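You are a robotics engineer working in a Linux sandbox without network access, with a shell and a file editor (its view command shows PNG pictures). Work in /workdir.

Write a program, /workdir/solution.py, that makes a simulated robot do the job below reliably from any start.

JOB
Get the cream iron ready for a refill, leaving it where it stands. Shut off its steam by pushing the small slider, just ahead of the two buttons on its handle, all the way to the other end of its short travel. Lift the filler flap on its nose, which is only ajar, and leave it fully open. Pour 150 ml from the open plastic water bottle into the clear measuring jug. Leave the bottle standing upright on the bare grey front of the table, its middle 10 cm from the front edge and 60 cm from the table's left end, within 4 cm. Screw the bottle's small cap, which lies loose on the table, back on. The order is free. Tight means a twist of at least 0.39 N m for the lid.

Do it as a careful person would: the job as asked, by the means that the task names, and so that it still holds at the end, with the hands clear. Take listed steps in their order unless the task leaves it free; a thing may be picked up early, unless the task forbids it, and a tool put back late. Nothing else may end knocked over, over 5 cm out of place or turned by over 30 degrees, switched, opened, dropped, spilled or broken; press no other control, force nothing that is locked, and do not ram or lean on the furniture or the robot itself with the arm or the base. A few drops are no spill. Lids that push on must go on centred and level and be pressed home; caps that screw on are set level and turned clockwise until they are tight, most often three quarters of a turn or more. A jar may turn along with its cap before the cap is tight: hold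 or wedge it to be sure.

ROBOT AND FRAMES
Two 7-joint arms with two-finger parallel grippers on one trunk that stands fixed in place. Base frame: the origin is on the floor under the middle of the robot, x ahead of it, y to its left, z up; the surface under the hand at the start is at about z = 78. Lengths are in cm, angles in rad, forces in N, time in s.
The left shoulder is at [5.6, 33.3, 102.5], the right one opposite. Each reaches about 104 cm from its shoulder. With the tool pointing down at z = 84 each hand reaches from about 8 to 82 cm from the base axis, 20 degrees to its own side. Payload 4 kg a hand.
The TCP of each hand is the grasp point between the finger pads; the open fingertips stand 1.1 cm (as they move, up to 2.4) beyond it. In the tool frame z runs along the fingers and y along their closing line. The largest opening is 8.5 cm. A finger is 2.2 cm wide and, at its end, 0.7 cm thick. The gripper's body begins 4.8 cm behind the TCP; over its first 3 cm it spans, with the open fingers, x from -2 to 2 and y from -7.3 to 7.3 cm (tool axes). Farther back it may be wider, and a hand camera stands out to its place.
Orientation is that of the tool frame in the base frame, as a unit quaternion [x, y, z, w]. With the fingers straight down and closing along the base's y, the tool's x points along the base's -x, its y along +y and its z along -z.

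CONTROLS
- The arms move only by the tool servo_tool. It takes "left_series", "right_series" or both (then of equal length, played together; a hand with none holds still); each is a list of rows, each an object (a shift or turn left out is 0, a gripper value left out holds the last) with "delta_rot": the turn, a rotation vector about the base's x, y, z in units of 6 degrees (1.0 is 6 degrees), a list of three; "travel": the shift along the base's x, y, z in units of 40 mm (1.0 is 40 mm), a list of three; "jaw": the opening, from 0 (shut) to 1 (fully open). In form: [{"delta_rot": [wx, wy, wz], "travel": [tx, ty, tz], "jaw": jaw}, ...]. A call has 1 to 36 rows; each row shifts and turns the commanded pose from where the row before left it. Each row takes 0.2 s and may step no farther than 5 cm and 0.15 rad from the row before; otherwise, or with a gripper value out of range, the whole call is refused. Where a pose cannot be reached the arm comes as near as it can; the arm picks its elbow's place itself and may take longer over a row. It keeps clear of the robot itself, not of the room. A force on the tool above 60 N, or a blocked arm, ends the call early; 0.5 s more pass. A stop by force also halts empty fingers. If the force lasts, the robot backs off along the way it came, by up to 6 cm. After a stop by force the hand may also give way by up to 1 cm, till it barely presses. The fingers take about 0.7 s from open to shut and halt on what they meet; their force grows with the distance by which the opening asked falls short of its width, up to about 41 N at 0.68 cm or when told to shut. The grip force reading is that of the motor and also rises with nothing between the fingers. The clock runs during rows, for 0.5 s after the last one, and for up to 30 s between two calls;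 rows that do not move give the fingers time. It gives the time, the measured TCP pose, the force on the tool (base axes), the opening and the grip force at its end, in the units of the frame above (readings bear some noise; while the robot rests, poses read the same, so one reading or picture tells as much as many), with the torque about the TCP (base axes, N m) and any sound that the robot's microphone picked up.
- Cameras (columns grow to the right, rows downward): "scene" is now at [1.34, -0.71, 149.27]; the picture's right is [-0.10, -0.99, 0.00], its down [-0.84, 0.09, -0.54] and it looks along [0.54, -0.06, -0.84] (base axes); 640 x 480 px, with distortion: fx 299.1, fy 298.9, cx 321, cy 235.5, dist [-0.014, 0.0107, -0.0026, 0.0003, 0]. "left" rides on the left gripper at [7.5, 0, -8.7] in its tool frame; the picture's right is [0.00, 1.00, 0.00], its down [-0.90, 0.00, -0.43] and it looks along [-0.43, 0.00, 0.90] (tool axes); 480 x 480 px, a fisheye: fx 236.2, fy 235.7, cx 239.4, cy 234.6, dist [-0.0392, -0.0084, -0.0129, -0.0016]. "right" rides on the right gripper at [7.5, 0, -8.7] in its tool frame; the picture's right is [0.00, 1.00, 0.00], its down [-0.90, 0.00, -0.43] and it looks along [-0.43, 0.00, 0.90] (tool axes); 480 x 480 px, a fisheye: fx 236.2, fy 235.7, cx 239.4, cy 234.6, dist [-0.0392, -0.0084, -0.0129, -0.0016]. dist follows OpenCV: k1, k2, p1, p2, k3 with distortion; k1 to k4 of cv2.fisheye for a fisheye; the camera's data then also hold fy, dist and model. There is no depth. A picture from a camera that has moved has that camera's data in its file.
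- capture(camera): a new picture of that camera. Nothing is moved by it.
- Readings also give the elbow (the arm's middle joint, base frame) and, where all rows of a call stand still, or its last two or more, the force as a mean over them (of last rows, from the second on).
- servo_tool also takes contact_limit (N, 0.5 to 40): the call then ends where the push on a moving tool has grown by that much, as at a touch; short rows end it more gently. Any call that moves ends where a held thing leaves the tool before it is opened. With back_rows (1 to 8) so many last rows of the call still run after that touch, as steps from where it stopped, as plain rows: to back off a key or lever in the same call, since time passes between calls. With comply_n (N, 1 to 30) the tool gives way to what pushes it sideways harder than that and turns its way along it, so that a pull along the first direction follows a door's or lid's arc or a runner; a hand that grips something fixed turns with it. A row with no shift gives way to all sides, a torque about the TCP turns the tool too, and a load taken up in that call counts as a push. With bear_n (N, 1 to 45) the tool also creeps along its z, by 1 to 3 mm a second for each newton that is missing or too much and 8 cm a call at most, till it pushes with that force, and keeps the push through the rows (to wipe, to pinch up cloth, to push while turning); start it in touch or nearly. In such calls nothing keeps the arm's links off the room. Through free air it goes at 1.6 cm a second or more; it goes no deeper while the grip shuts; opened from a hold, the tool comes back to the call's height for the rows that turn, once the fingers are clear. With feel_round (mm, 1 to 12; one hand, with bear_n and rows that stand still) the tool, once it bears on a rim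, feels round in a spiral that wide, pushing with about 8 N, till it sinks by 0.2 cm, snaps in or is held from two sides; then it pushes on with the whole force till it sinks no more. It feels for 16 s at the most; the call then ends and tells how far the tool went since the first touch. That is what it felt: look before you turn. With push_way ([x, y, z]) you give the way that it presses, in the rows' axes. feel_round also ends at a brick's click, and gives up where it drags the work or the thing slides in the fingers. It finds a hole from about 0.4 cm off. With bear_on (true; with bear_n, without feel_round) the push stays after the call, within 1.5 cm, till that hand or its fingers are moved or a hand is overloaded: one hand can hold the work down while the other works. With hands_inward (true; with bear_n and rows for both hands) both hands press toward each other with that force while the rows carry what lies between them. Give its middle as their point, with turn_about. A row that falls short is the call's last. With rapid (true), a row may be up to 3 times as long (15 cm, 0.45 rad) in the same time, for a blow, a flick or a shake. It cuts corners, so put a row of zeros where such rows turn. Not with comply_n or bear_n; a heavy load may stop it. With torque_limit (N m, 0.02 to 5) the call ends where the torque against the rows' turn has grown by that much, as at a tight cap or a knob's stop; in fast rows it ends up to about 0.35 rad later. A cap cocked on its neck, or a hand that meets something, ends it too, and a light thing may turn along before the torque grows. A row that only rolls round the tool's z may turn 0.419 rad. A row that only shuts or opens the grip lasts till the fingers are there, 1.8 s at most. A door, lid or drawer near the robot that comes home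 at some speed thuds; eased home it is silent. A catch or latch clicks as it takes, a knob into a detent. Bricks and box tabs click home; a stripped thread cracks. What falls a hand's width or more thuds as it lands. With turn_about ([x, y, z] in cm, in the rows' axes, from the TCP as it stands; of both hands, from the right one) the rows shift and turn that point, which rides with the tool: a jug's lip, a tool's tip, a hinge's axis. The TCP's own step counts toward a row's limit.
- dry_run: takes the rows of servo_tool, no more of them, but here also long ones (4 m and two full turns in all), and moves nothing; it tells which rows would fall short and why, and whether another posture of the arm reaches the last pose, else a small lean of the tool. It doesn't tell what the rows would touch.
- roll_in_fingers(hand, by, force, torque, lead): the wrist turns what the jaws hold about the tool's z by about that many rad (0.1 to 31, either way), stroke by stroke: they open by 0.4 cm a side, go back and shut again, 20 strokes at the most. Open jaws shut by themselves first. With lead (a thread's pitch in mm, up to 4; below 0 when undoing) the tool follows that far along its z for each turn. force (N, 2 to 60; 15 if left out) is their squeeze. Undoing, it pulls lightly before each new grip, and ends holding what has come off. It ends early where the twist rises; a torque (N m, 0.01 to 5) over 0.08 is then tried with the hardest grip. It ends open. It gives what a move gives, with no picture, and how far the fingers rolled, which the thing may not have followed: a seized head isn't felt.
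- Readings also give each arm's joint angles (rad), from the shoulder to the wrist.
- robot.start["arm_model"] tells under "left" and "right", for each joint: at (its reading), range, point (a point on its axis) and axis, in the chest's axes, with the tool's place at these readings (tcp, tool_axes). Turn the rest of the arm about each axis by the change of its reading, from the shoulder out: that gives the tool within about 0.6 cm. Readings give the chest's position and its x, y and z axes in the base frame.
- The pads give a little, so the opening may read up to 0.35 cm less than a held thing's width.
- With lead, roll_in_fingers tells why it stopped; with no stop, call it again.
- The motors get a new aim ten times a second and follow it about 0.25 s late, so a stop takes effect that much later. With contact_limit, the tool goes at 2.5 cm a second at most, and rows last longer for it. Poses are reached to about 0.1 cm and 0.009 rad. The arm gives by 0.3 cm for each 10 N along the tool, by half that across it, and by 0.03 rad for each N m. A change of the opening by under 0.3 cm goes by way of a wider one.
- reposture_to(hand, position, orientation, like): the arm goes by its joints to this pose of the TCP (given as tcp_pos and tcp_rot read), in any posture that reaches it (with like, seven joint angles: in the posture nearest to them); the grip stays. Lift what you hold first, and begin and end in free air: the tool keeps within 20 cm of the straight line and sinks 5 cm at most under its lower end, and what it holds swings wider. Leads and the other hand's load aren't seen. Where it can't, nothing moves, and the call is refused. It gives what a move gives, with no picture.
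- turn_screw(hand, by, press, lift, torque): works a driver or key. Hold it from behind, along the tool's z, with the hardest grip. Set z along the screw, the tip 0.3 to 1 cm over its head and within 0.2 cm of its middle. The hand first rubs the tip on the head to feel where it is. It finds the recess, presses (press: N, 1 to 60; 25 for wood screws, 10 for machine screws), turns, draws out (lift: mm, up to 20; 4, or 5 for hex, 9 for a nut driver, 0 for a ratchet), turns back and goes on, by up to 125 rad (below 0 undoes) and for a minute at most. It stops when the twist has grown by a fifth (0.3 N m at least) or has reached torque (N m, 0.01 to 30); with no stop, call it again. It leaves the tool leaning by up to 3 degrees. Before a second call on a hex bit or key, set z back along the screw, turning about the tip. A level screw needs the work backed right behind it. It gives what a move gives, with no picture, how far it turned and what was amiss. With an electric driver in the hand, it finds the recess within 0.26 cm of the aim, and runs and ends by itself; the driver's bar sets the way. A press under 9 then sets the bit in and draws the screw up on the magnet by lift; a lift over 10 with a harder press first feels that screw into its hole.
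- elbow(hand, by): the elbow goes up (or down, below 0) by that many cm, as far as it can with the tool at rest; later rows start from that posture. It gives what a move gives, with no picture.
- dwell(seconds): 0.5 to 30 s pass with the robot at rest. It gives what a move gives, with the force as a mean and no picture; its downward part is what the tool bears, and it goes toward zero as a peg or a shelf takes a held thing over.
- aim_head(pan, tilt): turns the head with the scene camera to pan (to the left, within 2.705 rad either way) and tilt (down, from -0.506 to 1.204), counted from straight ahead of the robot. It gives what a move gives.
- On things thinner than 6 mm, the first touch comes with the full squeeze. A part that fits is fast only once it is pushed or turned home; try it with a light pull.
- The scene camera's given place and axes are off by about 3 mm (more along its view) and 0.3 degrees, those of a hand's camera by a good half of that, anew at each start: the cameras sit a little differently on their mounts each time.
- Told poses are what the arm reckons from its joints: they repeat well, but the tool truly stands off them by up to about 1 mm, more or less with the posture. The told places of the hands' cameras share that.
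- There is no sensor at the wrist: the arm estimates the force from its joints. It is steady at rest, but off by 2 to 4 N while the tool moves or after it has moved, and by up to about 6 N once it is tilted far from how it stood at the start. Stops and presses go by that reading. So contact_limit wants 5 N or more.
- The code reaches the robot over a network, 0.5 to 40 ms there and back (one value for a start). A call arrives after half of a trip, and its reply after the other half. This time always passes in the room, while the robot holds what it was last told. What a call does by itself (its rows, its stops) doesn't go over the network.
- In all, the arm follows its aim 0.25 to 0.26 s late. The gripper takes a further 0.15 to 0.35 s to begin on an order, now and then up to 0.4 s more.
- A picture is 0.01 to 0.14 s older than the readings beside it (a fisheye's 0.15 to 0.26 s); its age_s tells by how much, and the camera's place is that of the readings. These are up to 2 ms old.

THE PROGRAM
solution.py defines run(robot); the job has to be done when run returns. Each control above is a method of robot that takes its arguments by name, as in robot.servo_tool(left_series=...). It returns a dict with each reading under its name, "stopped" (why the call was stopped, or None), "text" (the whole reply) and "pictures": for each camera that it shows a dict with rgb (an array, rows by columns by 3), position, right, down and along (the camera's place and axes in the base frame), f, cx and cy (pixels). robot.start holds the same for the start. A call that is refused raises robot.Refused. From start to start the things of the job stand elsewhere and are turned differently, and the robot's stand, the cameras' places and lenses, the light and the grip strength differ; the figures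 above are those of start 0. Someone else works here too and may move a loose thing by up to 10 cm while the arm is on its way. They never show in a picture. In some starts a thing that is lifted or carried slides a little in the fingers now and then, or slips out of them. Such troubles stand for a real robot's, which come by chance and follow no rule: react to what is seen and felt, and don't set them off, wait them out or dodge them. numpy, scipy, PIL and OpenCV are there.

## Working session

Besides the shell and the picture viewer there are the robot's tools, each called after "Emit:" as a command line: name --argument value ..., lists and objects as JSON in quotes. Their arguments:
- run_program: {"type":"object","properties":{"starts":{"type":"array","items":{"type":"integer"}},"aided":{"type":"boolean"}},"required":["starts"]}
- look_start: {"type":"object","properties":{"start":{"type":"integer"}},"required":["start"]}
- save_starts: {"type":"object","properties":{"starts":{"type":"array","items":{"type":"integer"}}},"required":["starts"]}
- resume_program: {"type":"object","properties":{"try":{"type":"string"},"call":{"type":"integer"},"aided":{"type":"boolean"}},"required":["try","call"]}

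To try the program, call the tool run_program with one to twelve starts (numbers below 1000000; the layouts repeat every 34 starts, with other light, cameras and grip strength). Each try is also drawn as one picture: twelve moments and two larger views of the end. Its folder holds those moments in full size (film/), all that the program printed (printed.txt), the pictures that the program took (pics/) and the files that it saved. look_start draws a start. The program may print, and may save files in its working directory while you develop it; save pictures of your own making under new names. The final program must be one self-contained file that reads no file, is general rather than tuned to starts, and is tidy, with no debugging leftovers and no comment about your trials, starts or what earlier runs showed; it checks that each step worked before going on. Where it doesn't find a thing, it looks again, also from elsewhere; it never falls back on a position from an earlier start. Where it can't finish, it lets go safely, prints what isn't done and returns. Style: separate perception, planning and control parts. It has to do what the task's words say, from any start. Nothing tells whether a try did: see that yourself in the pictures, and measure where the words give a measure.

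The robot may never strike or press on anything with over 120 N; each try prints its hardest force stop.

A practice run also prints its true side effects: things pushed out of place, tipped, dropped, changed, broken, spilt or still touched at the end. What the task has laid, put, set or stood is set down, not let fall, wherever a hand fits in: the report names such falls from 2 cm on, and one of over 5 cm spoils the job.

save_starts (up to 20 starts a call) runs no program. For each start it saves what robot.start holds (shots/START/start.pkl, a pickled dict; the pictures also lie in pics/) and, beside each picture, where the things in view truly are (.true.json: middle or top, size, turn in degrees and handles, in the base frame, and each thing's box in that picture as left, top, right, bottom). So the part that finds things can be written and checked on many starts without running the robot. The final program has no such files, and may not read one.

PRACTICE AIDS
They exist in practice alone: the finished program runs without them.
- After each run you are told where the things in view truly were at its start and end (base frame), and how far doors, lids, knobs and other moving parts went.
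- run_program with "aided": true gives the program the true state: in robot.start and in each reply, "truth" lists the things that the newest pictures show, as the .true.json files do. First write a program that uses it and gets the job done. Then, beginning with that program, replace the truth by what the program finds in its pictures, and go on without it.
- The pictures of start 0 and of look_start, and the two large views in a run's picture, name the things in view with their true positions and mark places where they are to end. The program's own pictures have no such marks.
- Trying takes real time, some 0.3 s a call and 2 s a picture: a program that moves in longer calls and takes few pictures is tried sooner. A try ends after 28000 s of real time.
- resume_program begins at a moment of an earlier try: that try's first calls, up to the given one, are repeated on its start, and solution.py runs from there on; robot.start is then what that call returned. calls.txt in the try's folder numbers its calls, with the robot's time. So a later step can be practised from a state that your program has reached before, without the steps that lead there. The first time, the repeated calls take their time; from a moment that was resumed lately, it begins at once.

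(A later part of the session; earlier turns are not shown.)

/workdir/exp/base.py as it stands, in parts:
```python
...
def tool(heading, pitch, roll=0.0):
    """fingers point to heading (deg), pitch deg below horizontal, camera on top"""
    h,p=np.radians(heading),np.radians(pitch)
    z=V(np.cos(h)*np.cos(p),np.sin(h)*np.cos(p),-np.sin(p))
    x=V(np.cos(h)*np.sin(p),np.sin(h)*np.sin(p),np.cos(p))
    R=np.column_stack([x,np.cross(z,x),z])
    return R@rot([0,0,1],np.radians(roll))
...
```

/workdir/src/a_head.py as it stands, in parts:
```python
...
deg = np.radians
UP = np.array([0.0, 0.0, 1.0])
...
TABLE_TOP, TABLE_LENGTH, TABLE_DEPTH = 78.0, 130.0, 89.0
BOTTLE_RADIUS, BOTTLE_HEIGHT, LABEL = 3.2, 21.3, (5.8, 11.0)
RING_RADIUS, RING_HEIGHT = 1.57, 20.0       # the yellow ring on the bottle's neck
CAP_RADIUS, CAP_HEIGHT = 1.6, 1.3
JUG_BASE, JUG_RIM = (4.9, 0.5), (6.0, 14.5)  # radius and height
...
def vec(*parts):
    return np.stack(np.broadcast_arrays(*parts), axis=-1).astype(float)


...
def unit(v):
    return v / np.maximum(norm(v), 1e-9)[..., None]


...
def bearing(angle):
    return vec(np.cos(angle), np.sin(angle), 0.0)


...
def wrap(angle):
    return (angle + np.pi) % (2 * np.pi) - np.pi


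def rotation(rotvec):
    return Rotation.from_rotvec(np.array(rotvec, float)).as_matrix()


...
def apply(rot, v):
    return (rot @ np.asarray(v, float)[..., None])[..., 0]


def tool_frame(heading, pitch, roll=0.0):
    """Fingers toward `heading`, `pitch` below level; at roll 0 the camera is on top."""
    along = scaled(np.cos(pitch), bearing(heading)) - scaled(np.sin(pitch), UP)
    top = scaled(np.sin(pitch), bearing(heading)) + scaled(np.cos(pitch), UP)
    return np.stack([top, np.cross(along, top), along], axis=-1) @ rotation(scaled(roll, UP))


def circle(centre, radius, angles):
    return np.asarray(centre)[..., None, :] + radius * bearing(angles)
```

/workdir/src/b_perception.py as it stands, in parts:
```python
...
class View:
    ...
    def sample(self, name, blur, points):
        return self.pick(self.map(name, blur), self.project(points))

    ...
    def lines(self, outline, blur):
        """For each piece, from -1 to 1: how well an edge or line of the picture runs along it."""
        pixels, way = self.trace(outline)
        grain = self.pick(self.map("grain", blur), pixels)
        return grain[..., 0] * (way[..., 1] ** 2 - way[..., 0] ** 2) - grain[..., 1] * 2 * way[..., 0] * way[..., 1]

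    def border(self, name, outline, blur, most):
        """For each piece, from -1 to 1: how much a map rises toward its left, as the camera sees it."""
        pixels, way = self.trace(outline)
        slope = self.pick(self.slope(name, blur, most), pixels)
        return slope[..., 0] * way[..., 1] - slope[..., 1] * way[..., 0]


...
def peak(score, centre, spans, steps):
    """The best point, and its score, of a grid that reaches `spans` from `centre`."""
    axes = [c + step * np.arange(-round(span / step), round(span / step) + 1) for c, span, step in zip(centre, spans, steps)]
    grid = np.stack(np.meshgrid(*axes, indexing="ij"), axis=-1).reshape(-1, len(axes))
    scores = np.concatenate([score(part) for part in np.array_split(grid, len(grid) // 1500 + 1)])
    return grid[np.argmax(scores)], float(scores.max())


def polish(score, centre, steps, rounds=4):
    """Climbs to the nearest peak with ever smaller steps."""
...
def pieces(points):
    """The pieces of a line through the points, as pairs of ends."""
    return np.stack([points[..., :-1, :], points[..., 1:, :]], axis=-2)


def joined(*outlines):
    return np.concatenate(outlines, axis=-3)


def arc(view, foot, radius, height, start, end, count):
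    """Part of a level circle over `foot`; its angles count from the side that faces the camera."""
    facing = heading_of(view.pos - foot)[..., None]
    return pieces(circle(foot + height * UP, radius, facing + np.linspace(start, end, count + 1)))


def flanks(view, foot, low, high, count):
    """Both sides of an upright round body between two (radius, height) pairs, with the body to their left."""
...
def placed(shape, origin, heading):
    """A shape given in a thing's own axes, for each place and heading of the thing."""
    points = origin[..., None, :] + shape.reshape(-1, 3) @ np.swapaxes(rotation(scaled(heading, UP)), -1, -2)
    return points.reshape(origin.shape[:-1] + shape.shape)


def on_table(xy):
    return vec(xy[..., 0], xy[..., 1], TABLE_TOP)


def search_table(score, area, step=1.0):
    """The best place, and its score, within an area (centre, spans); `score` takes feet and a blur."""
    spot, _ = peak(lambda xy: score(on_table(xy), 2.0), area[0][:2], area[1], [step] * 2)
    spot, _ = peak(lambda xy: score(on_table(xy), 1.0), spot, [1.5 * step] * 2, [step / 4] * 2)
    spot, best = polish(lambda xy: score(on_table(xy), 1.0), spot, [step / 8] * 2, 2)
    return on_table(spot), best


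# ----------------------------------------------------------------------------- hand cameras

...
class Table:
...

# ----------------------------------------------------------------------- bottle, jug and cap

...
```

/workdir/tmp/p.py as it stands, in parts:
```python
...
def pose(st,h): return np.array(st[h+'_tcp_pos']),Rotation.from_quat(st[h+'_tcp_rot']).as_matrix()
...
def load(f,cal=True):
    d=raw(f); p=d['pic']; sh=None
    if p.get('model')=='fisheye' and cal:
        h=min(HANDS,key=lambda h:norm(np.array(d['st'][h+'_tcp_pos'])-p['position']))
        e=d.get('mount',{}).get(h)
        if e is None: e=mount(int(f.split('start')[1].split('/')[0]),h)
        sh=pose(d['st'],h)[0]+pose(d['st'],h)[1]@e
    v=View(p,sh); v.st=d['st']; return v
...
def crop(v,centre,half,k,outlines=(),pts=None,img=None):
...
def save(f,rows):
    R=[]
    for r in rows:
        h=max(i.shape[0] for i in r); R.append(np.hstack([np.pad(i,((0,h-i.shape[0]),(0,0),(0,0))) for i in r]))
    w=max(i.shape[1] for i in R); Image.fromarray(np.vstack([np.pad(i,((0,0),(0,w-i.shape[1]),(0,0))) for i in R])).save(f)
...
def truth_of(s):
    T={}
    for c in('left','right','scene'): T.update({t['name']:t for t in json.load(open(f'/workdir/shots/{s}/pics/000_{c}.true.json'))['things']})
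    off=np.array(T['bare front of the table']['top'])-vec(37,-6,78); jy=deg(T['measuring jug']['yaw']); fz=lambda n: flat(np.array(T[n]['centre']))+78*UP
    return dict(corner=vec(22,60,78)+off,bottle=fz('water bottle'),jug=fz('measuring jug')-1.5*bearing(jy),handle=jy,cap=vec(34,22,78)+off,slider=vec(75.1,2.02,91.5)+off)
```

View /workdir/tmp/a.png

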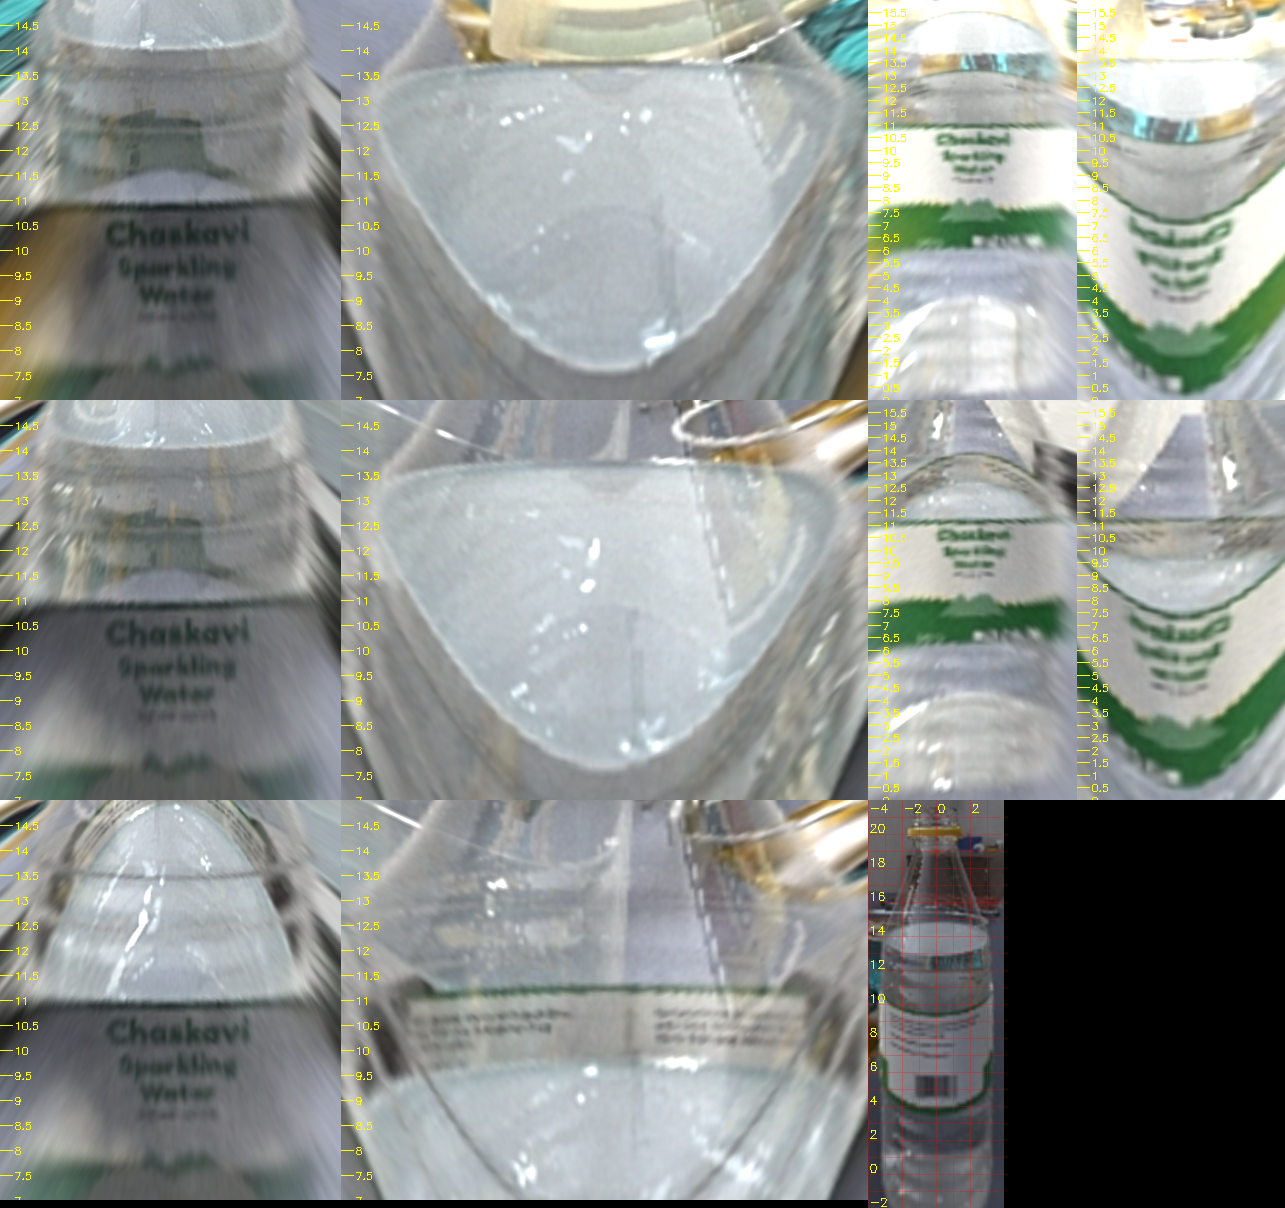

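```bash
cd /workdir && python3 - <<'E'
s=open('src/b_perception.py').read()
a=s.index('# ----------------------------------------------------------------------- bottle, jug and cap')
s=s[:a]+'''# ----------------------------------------------------------------------------------- bottle

def find_bottle(views, area):
    """The foot of the standing bottle, or None."""
    def match(view, feet, blur):
        body = flanks(view, feet, (BOTTLE_RADIUS, 1), (BOTTLE_RADIUS, 13), 6)
        label = joined(*(arc(view, feet, BOTTLE_RADIUS, height, -1.3, 1.3, 5) for height in LABEL))
        ring, around = (view.sample("yellow", blur / 2, circle(feet + height * UP, radius, ROUND[::4])).mean(axis=1)
                        for radius, height in ((RING_RADIUS, RING_HEIGHT), (RING_RADIUS + 1.2, RING_HEIGHT - 1)))
        return (view.lines(body, blur).mean(axis=1) + view.lines(label, blur).mean(axis=1)
                + np.clip(4 * (ring - around), -0.3, 0.6)) / 2.6
    return search_table(views, match, area, 0.5)


def band(view, feet, radius, height):
    """The near half of a short drum that is seen from the side."""
    return joined(arc(view, feet, radius, 0.0, -1.2, 1.2, 10), arc(view, feet, radius, height, 1.2, -1.2, 10),
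                  flanks(view, feet, (radius, 0), (radius, height), 3))


def find_ring(view, guess, spans):
    """The middle of the bottle's yellow ring, seen from the side and near by; or None."""
    def score(blur):
        return lambda middles: view.border("yellow", band(view, middles - RING_WIDTH / 2 * UP, RING_RADIUS, RING_WIDTH),
                                           blur, 0.3).mean(axis=1)
    middle, _ = peak(score(2.0), guess, spans, [0.25, 0.25, 0.12])
    middle, best = polish(score(1.0), middle, [0.12, 0.12, 0.06])
    return middle if best > 0.4 else None


def find_held_bottle(view, tcp):
    """The foot and axis of the bottle in fingers that close along y; or None."""
    ring = find_ring(view, tcp + (RING_HEIGHT - GRIP_HEIGHT) * UP, [3.0, 0.5, 2.5])
    if ring is None:
        return None
    upright = ring - RING_HEIGHT * UP
    ring_band = band(view, ring - RING_WIDTH / 2 * UP, RING_RADIUS, RING_WIDTH) - ring
    label_top = arc(view, upright, BOTTLE_RADIUS, LABEL[1], 0.9, -0.9, 16) - ring

    def score(choices):
        lean = rotation(vec(0, choices[:, 3], 0))
        at_ring, at_label = (choices[:, None, None, :3] + apply(lean[:, None, None], shape) for shape in (ring_band, label_top))
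        return (view.border("yellow", at_ring, 1.0, 0.3).mean(axis=1)
                - view.border("bright", at_label, 1.2, 0.5).mean(axis=1))
    through_tcp = np.arctan2(ring[0] - tcp[0], ring[2] - tcp[2])
    choice, _ = peak(score, [*ring, through_tcp], [0, 0, 0, 0.06], [1, 1, 1, 0.003])
    choice, _ = polish(score, choice, [0.04, 0.04, 0.04, 0.004], 3)
    axis = rotation(vec(0, choice[3], 0)) @ UP
    return choice[:3] - RING_HEIGHT * axis, axis


def find_level(view, foot, lowest, highest):
    """The height of the water's bluish surface in the upright bottle, seen from near by and above; or None."""
    def score(levels):
        middles, radii = foot + levels * UP, inner_radius(levels)[..., None]
        far = arc(view, middles, radii, 0.0, np.pi - 1.3, np.pi + 1.3, 40)
        near = arc(view, middles, radii, 0.0, -1.2, 1.2, 30)
        far, near = ((view.lines(edge, 1.2) - view.border("yellow", edge, 1.2, 0.04)).mean(axis=1) for edge in (far, near))
        return np.where(levels[:, 0] > LABEL[1] + 0.3, (far + near) / 2, far)
    level, best = peak(score, [(lowest + highest) / 2], [(highest - lowest) / 2], [0.02])
    return level[0], best


# -------------------------------------------------------------------------------------- jug

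JUG_HANDLE = np.array([(6.5, 0, 13.3), (7.5, 0, 13.3), (8.5, 0, 13.2), (9.3, 0, 12.6)]
                      + [(9.6, 0, z) for z in np.linspace(11.5, 3, 6)])
JUG_SPOUT = np.array([(-5.5, 2.2, 14.5), (-6.1, 1.2, 14.5), (-7.0, 0.2, 14.5), (-7.0, -0.2, 14.5), (-6.1, -1.2, 14.5), (-5.5, -2.2, 14.5)])


def find_jug(views, area):
    """The foot of the jug, or None."""
    def match(view, feet, blur):
        outline = joined(arc(view, feet, JUG_RIM[0] - 0.1, JUG_RIM[1], -np.pi, np.pi, 20),
                         arc(view, feet, *JUG_BASE, -np.pi, np.pi, 16), flanks(view, feet, JUG_BASE, JUG_RIM, 6))
        return view.lines(outline, blur).mean(axis=1)
    return search_table(views, match, area, 0.42)


def find_handle(views, foot):
    """The way that the jug's handle points, or None."""
    def score(headings):
        feet = np.tile(foot, (len(headings), 1))
        bar, spout = (placed(pieces(shape), feet, headings[:, 0]) for shape in (JUG_HANDLE, JUG_SPOUT))
        total = 0.0
        for view in views:
            aside = 0.5 * unit(np.cross(bar[..., 1:, :] - bar[..., :1, :], bar - view.pos))
            edges = joined(bar + aside, (bar - aside)[..., ::-1, :])
            total = total + (view.lines(joined(edges, spout), 1.0).mean(axis=1)
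                             + view.border("bright", edges, 1.0, 0.1).mean(axis=1))
        return total / len(views)
    heading, best = peak(score, [0], [np.pi], [0.03])
    return heading[0], best


# -------------------------------------------------------------------------------------- cap

def drum_match(view, feet, radius, height, blur):
    """How well a yellow drum on each of the feet fits a picture from above."""
    outline = joined(arc(view, feet, radius, 0.0, -1.4, 1.4, 9), arc(view, feet, radius, height, 1.7, 2 * np.pi - 1.7, 9),
                     flanks(view, feet, (radius, 0), (radius, height), 1))
    return view.border("yellow", outline, blur, 0.4).mean(axis=-1)


def find_cap(views, area):
    """The foot of the cap on the table, or None."""
    return search_table(views, lambda view, feet, blur: drum_match(view, feet, CAP_RADIUS, CAP_HEIGHT, blur), area, 0.45, 0.5)


def find_drum(view, radius, height, guess, spans):
    """The foot of the cap or of the ring, seen from above and near by; or None."""
    foot, _ = peak(lambda feet: drum_match(view, feet, radius, height, 2.0), guess, spans, [0.1] * 3)
    foot, best = polish(lambda feet: drum_match(view, feet, radius, height, 1.0), foot, 0.05 * np.sign(spans), 3)
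    return foot, best


# ------------------------------------------------------------------------------------- iron

# The iron's axes: x toward the nose, from the middle of the slider as it stands with the steam on.
IRON_HEIGHT = 13.5
IRON_SOLE = np.array([(9, 0), (4, 3), (0, 4.7), (-4, 5.7), (-10, 6.2), (-15, 5.8), (-20, 4.7)])
SLIDER_WAY, SLIDER_TRAVEL = np.array([np.cos(deg(25)), 0, -np.sin(deg(25))]), 0.8
HINGE = np.array([2.0, 0, -1.4])
FLAP_AJAR, FLAP_OPEN = deg(-27), deg(53)    # the flap's slope


def both_sides(half):
    """A closed counter-clockwise outline from its left half, given from front to back."""
    half = np.array(half, float)
    return np.vstack([half, half[::-1] * [1, -1], half[:1]])


def plate(outline, origin, slope=0.0):
    return pieces(origin + vec(outline[:, 0] * np.cos(slope), outline[:, 1], outline[:, 0] * np.sin(slope)))


BUTTON = both_sides([(2.07, 0.2), (1.85, 0.55), (1.4, 0.8), (0.5, 0.92), (-0.5, 0.92), (-1.4, 0.85), (-1.85, 0.6), (-2.07, 0.2)])
FLAP = both_sides([(6.5, 0.3), (6.25, 0.85), (5.7, 1.3), (4.8, 1.55), (3.8, 1.72), (2.8, 1.8), (1.8, 1.82), (0.8, 1.75), (0.25, 1.4), (0.2, 0.5)])
SLIDER = both_sides([(0.62, 0.25), (0.55, 0.55), (0.2, 0.62), (-0.2, 0.62), (-0.55, 0.55), (-0.62, 0.25)])
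BUTTONS = joined(*(plate(BUTTON, vec(-3.25, y, 0.2)) for y in (-1.03, 1.03)))
NOSE = joined(BUTTONS, plate(FLAP, HINGE - 0.15 * UP, FLAP_AJAR))


@dataclass
class Iron:
    origin: np.ndarray
    heading: float

    def spot(self, point):
        return self.origin + self.way(point)

    def way(self, direction):
        return apply(rotation(self.heading * UP), direction)


def find_iron(views, area):
    """Roughly where the iron stands, from its cream body; or None."""
    sole = both_sides(IRON_SOLE)[:-1]
    inside = np.vstack([vec(-6 + (sole[:, 0] + 6) * long, sole[:, 1] * wide, z) for long, wide, z in
                        ((0.9, 0.8, -12), (0.8, 0.5, -8))] + [vec([5, 3, -2, -4, -18, -19], 0, [-3, -2, 0, 0, -1, -4])])
    outside = vec(-6 + (sole[:, 0] + 6) * 1.2, sole[:, 1] + 3 * np.sign(sole[:, 1]), -12)

    def score(blur):
        def rate(choices):
            origins = on_table(choices) + IRON_HEIGHT * UP + 6 * bearing(choices[:, 2])
            body, around = (placed(shape, origins, choices[:, 2]) for shape in (inside, outside))
            return np.mean([view.sample("cream", blur, body).mean(axis=1) - 0.6 * view.sample("cream", blur, around).mean(axis=1)
                            for view in views], axis=0)
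        return rate
    choice, _ = peak(score(3.0), [*area[0][:2], 0], [*area[1], np.pi], [3, 3, np.pi / 8])
    choice, _ = peak(score(1.5), choice, [3, 3, np.pi], [1, 1, np.pi / 24])
    choice, best = polish(score(1.5), choice, [0.5, 0.5, 0.05], 2)
    return Iron(on_table(choice) + IRON_HEIGHT * UP + 6 * bearing(choice[2]), wrap(choice[2])), best


def find_nose(views, guess, reach, shape=NOSE):
    """The iron from near by and above, by its pale yellow buttons and flap; or None."""
    def score(blur):
        def rate(choices):
            outline = placed(shape, choices[:, :3], choices[:, 3])
            return np.mean([(view.border("yellow", outline, blur, 0.15) + 0.5 * view.lines(outline, blur)).mean(axis=1)
                            for view in views], axis=0) - (choices[:, 2] - TABLE_TOP - IRON_HEIGHT) ** 2 * 0.2
        return rate
    choice, _ = peak(score(2.0), [*guess.origin, guess.heading], [reach, reach, 0, reach / 10], [0.3, 0.3, 1, 0.06])
    choice, best = polish(score(1.0), choice, [0.12, 0.12, 0.12, 0.02])
    return Iron(choice[:3], choice[3]), best


def slider_travel(view, iron):
    """How far the slider stands forward of its rear end, or None."""
    def score(travels):
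        outline = placed(plate(SLIDER, 0.2 * UP), iron.spot(travels * SLIDER_WAY), np.full(len(travels), iron.heading))
        return view.border("yellow", outline, 1.0, 0.2).mean(axis=1)
    travel, best = peak(score, [SLIDER_TRAVEL / 2], [0.8], [0.02])
    return travel[0], best


def flap_slope(view, iron):
    """The flap's slope, seen from the side; or None."""
    def score(slopes):
        def cream(offset):
            along = np.linspace(2.5, 5.5, 8)
            points = HINGE + vec(along * np.cos(slopes) - offset * np.sin(slopes), 0, along * np.sin(slopes) + offset * np.cos(slopes))
            return view.sample("cream", 1.0, iron.spot(points)).mean(axis=1)
        return (cream(-0.3) + cream(0.3) - cream(-1.3) - cream(1.3)) / 2
    slope, best = peak(score, [0.2], [1.1], [0.01])
    return slope[0], best
'''
a=s.index('def search_table'); b=s.index('# ----------------------------------------------------------------------------- hand cameras')
s=s[:a]+'''def search_table(views, match, area, least, step=1.0):
    """The foot that fits the views best within an area (centre, spans), if one view gives it at least `least`."""
    def score(blur):
        return lambda xy: sum(np.maximum(match(view, on_table(xy), blur), 0) ** 1.5 for view in views)
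    spot, _ = peak(score(2.0), area[0][:2], area[1], [step] * 2)
    spot, _ = peak(score(1.0), spot, [1.5 * step] * 2, [step / 4] * 2)
    spot, _ = polish(score(1.0), spot, [step / 8] * 2, 2)
    return on_table(spot), np.array([match(view, on_table(spot[None]), 1.0)[0] for view in views])


'''+s[b:]
open('src/b_perception.py','w').write(s)
s=open('src/a_head.py').read()
s=s.replace('''BOTTLE_RADIUS, BOTTLE_HEIGHT, LABEL = 3.2, 21.3, (5.8, 11.0)
RING_RADIUS, RING_HEIGHT = 1.57, 20.0       # the yellow ring on the bottle's neck''','''BOTTLE_RADIUS, BOTTLE_HEIGHT, LABEL = 3.2, 21.3, (6.1, 11.15)
BOTTLE_INSIDE = np.array([(0.3, 3.05), (13.0, 3.05), (14.0, 2.9), (16.0, 2.25), (18.5, 1.2), (19.0, 1.08), (21.3, 1.08)])
RING_RADIUS, RING_HEIGHT, RING_WIDTH = 1.57, 19.95, 0.39    # the yellow ring on the bottle's neck
GRIP_HEIGHT = 10.5''')
s=s.replace('''HANDS =''','''ROUND = np.linspace(0, 2 * np.pi, 32, endpoint=False)
HANDS =''',1)
s+='''

def inner_radius(height):
    return np.interp(height, *BOTTLE_INSIDE.T)
'''
open('src/a_head.py','w').write(s)
E
cat >> tmp/p.py <<'E'
def asif(v,h,tcp,tool):
    import copy; p,R=pose(v.st,h); w=copy.copy(v); w.pos=tcp+tool@((v.pos-p)@R); w.axes=tool@R.T@v.axes; return w
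E
cat > tmp/t6.py <<'E'
exec(open('/workdir/tmp/p.py').read())
np.set_printoptions(precision=3)
rows=[]
for f in('007_start0/g1','007_start0/g2','007_start0/g3','007_start0/l75','007_start0/l82','007_start0/l99','008_start1/h1','008_start1/h2','008_start4/h1','008_start4/h2'):
    v=asif(load(f'runs/{f}.pkl'),'left',10*UP,tool_frame(0,deg(8))); t=time.time()
    r=find_held_bottle(v,10*UP)
    if r is None: print(f,None); rows.append(crop(v,14*UP,170,1)); continue
    foot,ax=r; fix=rotation(np.cross(ax,UP)); w=asif(v,'left',fix@(10*UP-foot),fix@tool_frame(0,deg(8))) if 0 else None
    import copy; w=copy.copy(v); w.pos=fix@(v.pos-foot); w.axes=fix@v.axes
    lv,b=find_level(w,np.zeros(3),7,16); print(f,foot,np.degrees(ax[0]).round(2),'level',round(lv,2),round(b,2),round(time.time()-t,2))
    z=np.zeros(3); rows.append(crop(w,15.5*UP,170,1.1,[band(w,19.755*UP,1.57,0.39),arc(w,z,3.2,LABEL[1],-1,1,20),arc(w,z,inner_radius(lv),lv,-np.pi,np.pi,40)]))
save('tmp/a.png',[rows[:5],rows[5:]])
for r,s in(('008_start1',1),('008_start4',4)):
    T=truth_of(s); V=[load(f'runs/{r}/{f}.pkl') for f in('s0','pl','pr')]; t=time.time(); tb=Table(T['corner'],0)
    i,b=find_iron(V,(tb.spot(50,65),(27,57))); print('iron',i.origin-T['slider'],np.degrees(i.heading).round(1),round(b,2),round(time.time()-t,2))
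    for f in('i0','i1','i2','i3','i6'):
        v=load(f'runs/{r}/{f}.pkl'); t=time.time(); n,b=find_nose([v],i,4); print(' ',f,(n.origin-T['slider'])@rotation(deg(25.6)*UP),np.degrees(n.heading).round(1),round(b,2),np.array(slider_travel(v,n)),round(time.time()-t,2))
    for f in('f0','f20'): a,b=flap_slope(load(f'runs/{r}/{f}.pkl'),n); print('  flap',np.degrees(a),b)
    for f in('c0','c1'): c,b=find_cap([load(f'runs/{r}/{f}.pkl')],(T['cap'],(12,12))); print('  cap',c-T['cap'],b)
    for f in('c2','c3','c4','c5'):
        v=load(f'runs/{r}/{f}.pkl'); p,R=pose(v.st,'right'); c,b=find_drum(v,1.6,1.3,p-2.45*UP,[0.8,0.8,0.5]); g,b2=find_drum(v,1.57,0.39,T['bottle']+19.755*UP,[1.5,1.5,0]); print('  held',f,(c-p)@R,round(b,2),'ring',g-T['bottle'],round(b2,2))
    for f in('h0','h1'):
        v=load(f'runs/{r}/{f}.pkl'); print('  bottle',find_bottle([v],(T['bottle'],(12,12)))[0]-T['bottle'],find_ring(v,T['bottle']+19.95*UP,[1.5,1.5,0.3]) -T['bottle'])
E
python3 tmp/t6.py
```

```text
007_start0/g1 [-0.27  -0.1   -0.128] 0.8 level 13.88 1.38 0.17
007_start0/g2 [-0.8    0.04  -0.147] 3.65 level 13.88 0.97 0.15
007_start0/g3 [-0.725  0.035 -0.146] 3.33 level 13.78 0.92 0.12
007_start0/l75 [-0.68   0.005 -0.145] 3.13 level 13.28 0.46 0.13
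007_start0/l82 [-0.529  0.015 -0.151] 2.5 level 13.3 0.39 0.12
007_start0/l99 [-0.86  0.01 -0.14] 3.93 level 10.1 1.12 0.12
008_start1/h1 None
008_start1/h2 None
008_start4/h1 None
008_start4/h2 None
iron [0.096 0.23  0.   ] 30.0 0.79 0.11
  i0 [ 0.182 -0.015  0.105] 26.1 0.92 [-0.08   0.641] 0.3
  i1 [ 0.075 -0.031  0.15 ] 26.1 0.9 [-0.02   0.618] 0.29
  i2 [ 0.151 -0.117  0.18 ] 25.4 0.93 [-0.02   0.638] 0.29
  i3 [-0.04   0.075  0.09 ] 26.4 0.96 [0.    0.636] 0.29
  i6 [-0.045 -0.039  0.165] 25.8 0.88 [0.76  0.668] 0.3
  flap -32.0856365273261 0.8361561894416809
  flap 57.29577951308232 0.6764249801635742
  cap [0.25  0.188 0.   ] [0.725]
  cap [0.188 0.125 0.   ] [0.711]
  held c2 [ 0.213 -0.021  2.525] 0.62 ring [ 1.25  -1.35  19.755] 0.0
  held c3 [ 0.177 -0.024  2.5  ] 0.6 ring [ 0.262  0.113 19.755] 0.28
  held c4 [ 0.205 -0.045  2.5  ] 0.6 ring [ 0.113  0.162 19.755] 0.33
  held c5 [ 0.193 -0.051  2.5  ] 0.59 ring [ 0.1    0.137 19.755] 0.36
  bottle [ 0.    -0.062  0.   ] [-0.12  -0.24  20.003]Traceback (most recent call last):
  File "/workdir/tmp/t6.py", line 23, in <module>
    v=load(f'runs/{r}/{f}.pkl'); print('  bottle',find_bottle([v],(T['bottle'],(12,12)))[0]-T['bottle'],find_ring(v,T['bottle']+19.95*UP,[1.5,1.5,0.3]) -T['bottle'])
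                                                                                                        ~~~~~~~~~~~~~~~~~~~~~~~~~~~~~~~~~~~~~~~~~~~~~~~~^~~~~~~~~~~~
TypeError: unsupported operand type(s) for -: 'NoneType' and 'float'
```

View /workdir/tmp/a.png

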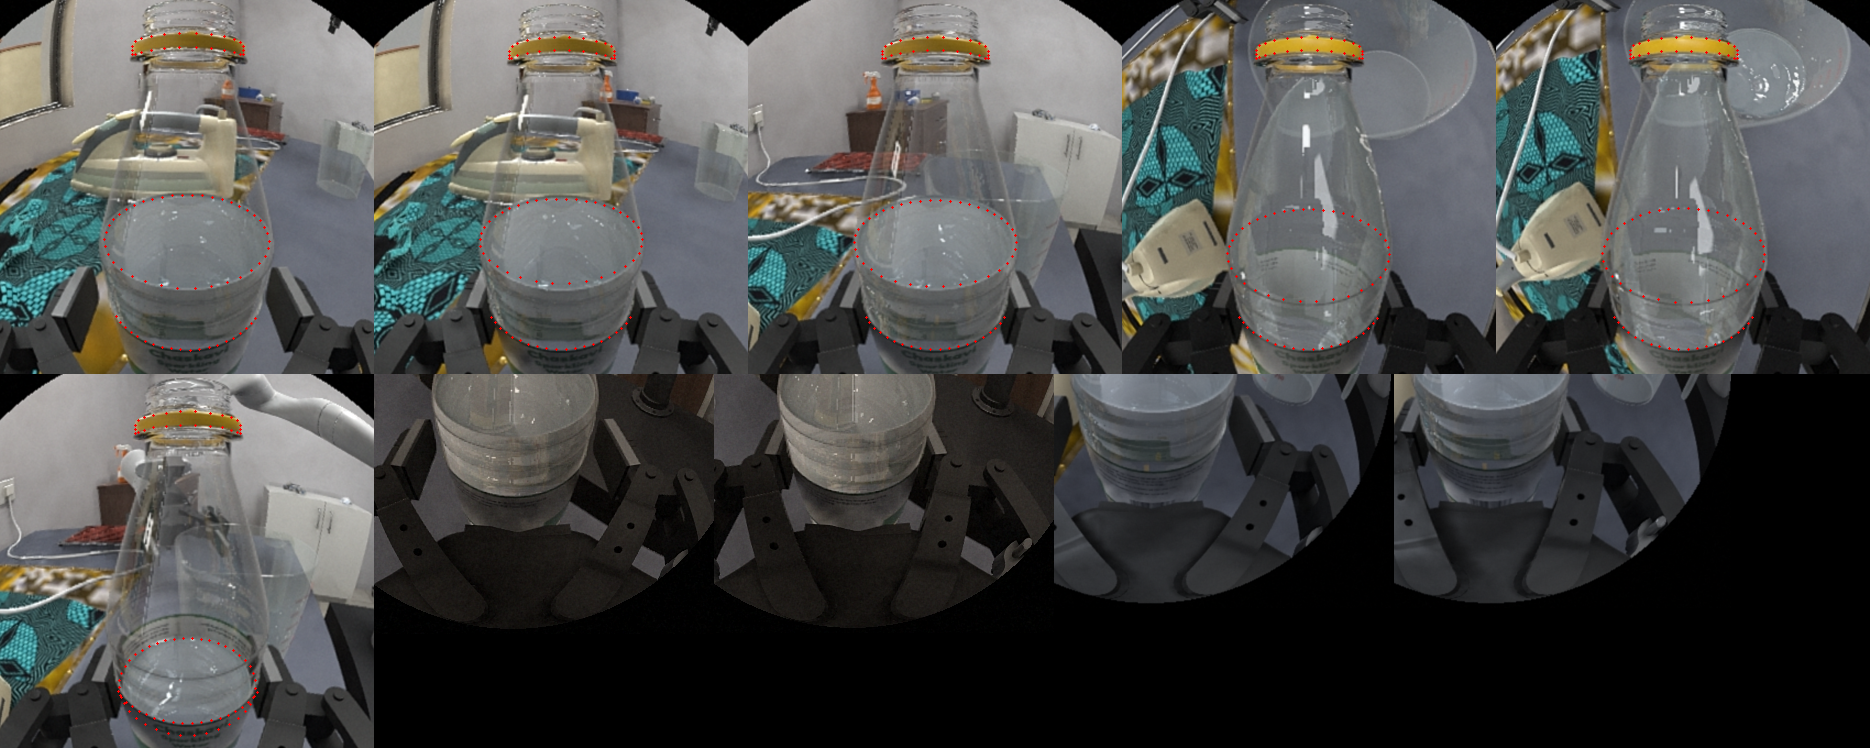

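```bash
cd /workdir && sed -i "s/h=min(HANDS,key=lambda h:norm(np.array(d\['st'\]\[h+'_tcp_pos'\])-p\['position'\]))/h=min(HANDS,key=lambda h:norm(pose(d['st'],h)[0]+pose(d['st'],h)[1]@vec(7.5,0,-8.8)-p['position']))/" tmp/p.py && python3 tmp/t6.py
```

```text
007_start0/g1 [-0.27  -0.1   -0.128] 0.8 level 13.88 1.38 0.16
007_start0/g2 [-0.8    0.04  -0.147] 3.65 level 13.88 0.97 0.15
007_start0/g3 [-0.725  0.035 -0.146] 3.33 level 13.78 0.92 0.14
007_start0/l75 [-0.68   0.005 -0.145] 3.13 level 13.28 0.46 0.14
007_start0/l82 [-0.529  0.015 -0.151] 2.5 level 13.3 0.39 0.14
007_start0/l99 [-0.86  0.01 -0.14] 3.93 level 10.1 1.12 0.13
008_start1/h1 [-0.129  0.065 -0.027] 0.17 level 13.92 1.17 0.13
008_start1/h2 [-0.658  0.015 -0.   ] 2.98 level 13.94 0.86 0.14
008_start4/h1 [-0.324 -0.1    0.095] 0.94 level 13.88 1.12 0.13
008_start4/h2 [-0.775  0.     0.195] 3.26 level 13.76 0.93 0.14
iron [0.096 0.23  0.   ] 30.0 0.79 0.11
  i0 [ 0.182 -0.015  0.105] 26.1 0.92 [-0.08   0.641] 0.35
  i1 [ 0.075 -0.031  0.15 ] 26.1 0.9 [-0.02   0.618] 0.34
  i2 [ 0.151 -0.117  0.18 ] 25.4 0.93 [-0.02   0.638] 0.36
  i3 [-0.04   0.075  0.09 ] 26.4 0.96 [0.    0.636] 0.34
  i6 [-0.045 -0.039  0.165] 25.8 0.88 [0.76  0.668] 0.33
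  flap -32.0856365273261 0.8361561894416809
  flap 57.29577951308232 0.6764249801635742
  cap [0.25  0.188 0.   ] [0.725]
  cap [0.188 0.125 0.   ] [0.711]
  held c2 [ 0.213 -0.021  2.525] 0.62 ring [ 1.25  -1.35  19.755] 0.0
  held c3 [ 0.177 -0.024  2.5  ] 0.6 ring [ 0.262  0.113 19.755] 0.28
  held c4 [ 0.205 -0.045  2.5  ] 0.6 ring [ 0.113  0.162 19.755] 0.33
  held c5 [ 0.193 -0.051  2.5  ] 0.59 ring [ 0.1    0.137 19.755] 0.36
  bottle [ 0.    -0.062  0.   ] [-0.12  -0.24  20.003]
  bottle [-0.188 -0.062  0.   ] [ 0.075  0.075 19.995]
iron [-0.744  0.185  0.   ] 26.8 0.67 0.12
  i0 [ 0.09  -0.137  0.075] 25.4 0.94 [-0.12  0.67] 0.32
  i1 [ 0.024 -0.206  0.12 ] 25.2 0.95 [-0.06   0.649] 0.33
  i2 [ 0.008 -0.065  0.18 ] 25.1 0.95 [0.02  0.636] 0.31
  i3 [ 0.004 -0.213  0.12 ] 25.4 0.97 [0.    0.631] 0.31
  i6 [-0.051 -0.153  0.165] 24.9 0.93 [0.8   0.636] 0.31
  flap -32.65859432245693 0.8369383215904236
  flap 55.57690612768985 0.8315471410751343
  cap [0.031 0.031 0.   ] [0.745]
  cap [0.156 0.062 0.   ] [0.743]
  held c2 [0.   0.   2.55] 0.66 ring [-0.3    1.3   19.755] 0.0
  held c3 [-0.053 -0.005  2.625] 0.66 ring [ 0.163  0.025 19.755] 0.34
  held c4 [-0.079  0.026  2.638] 0.66 ring [ 0.212 -0.038 19.755] 0.38
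  held c5 [-0.157  0.01   2.725] 0.65 ring [ 0.238 -0.05  19.755] 0.37
  bottle [-0.062 -0.062  0.   ] [ 0.235 -0.455 20.13 ]
  bottle [-0.062  0.062  0.   ] [ 0.     0.015 20.1  ]
```

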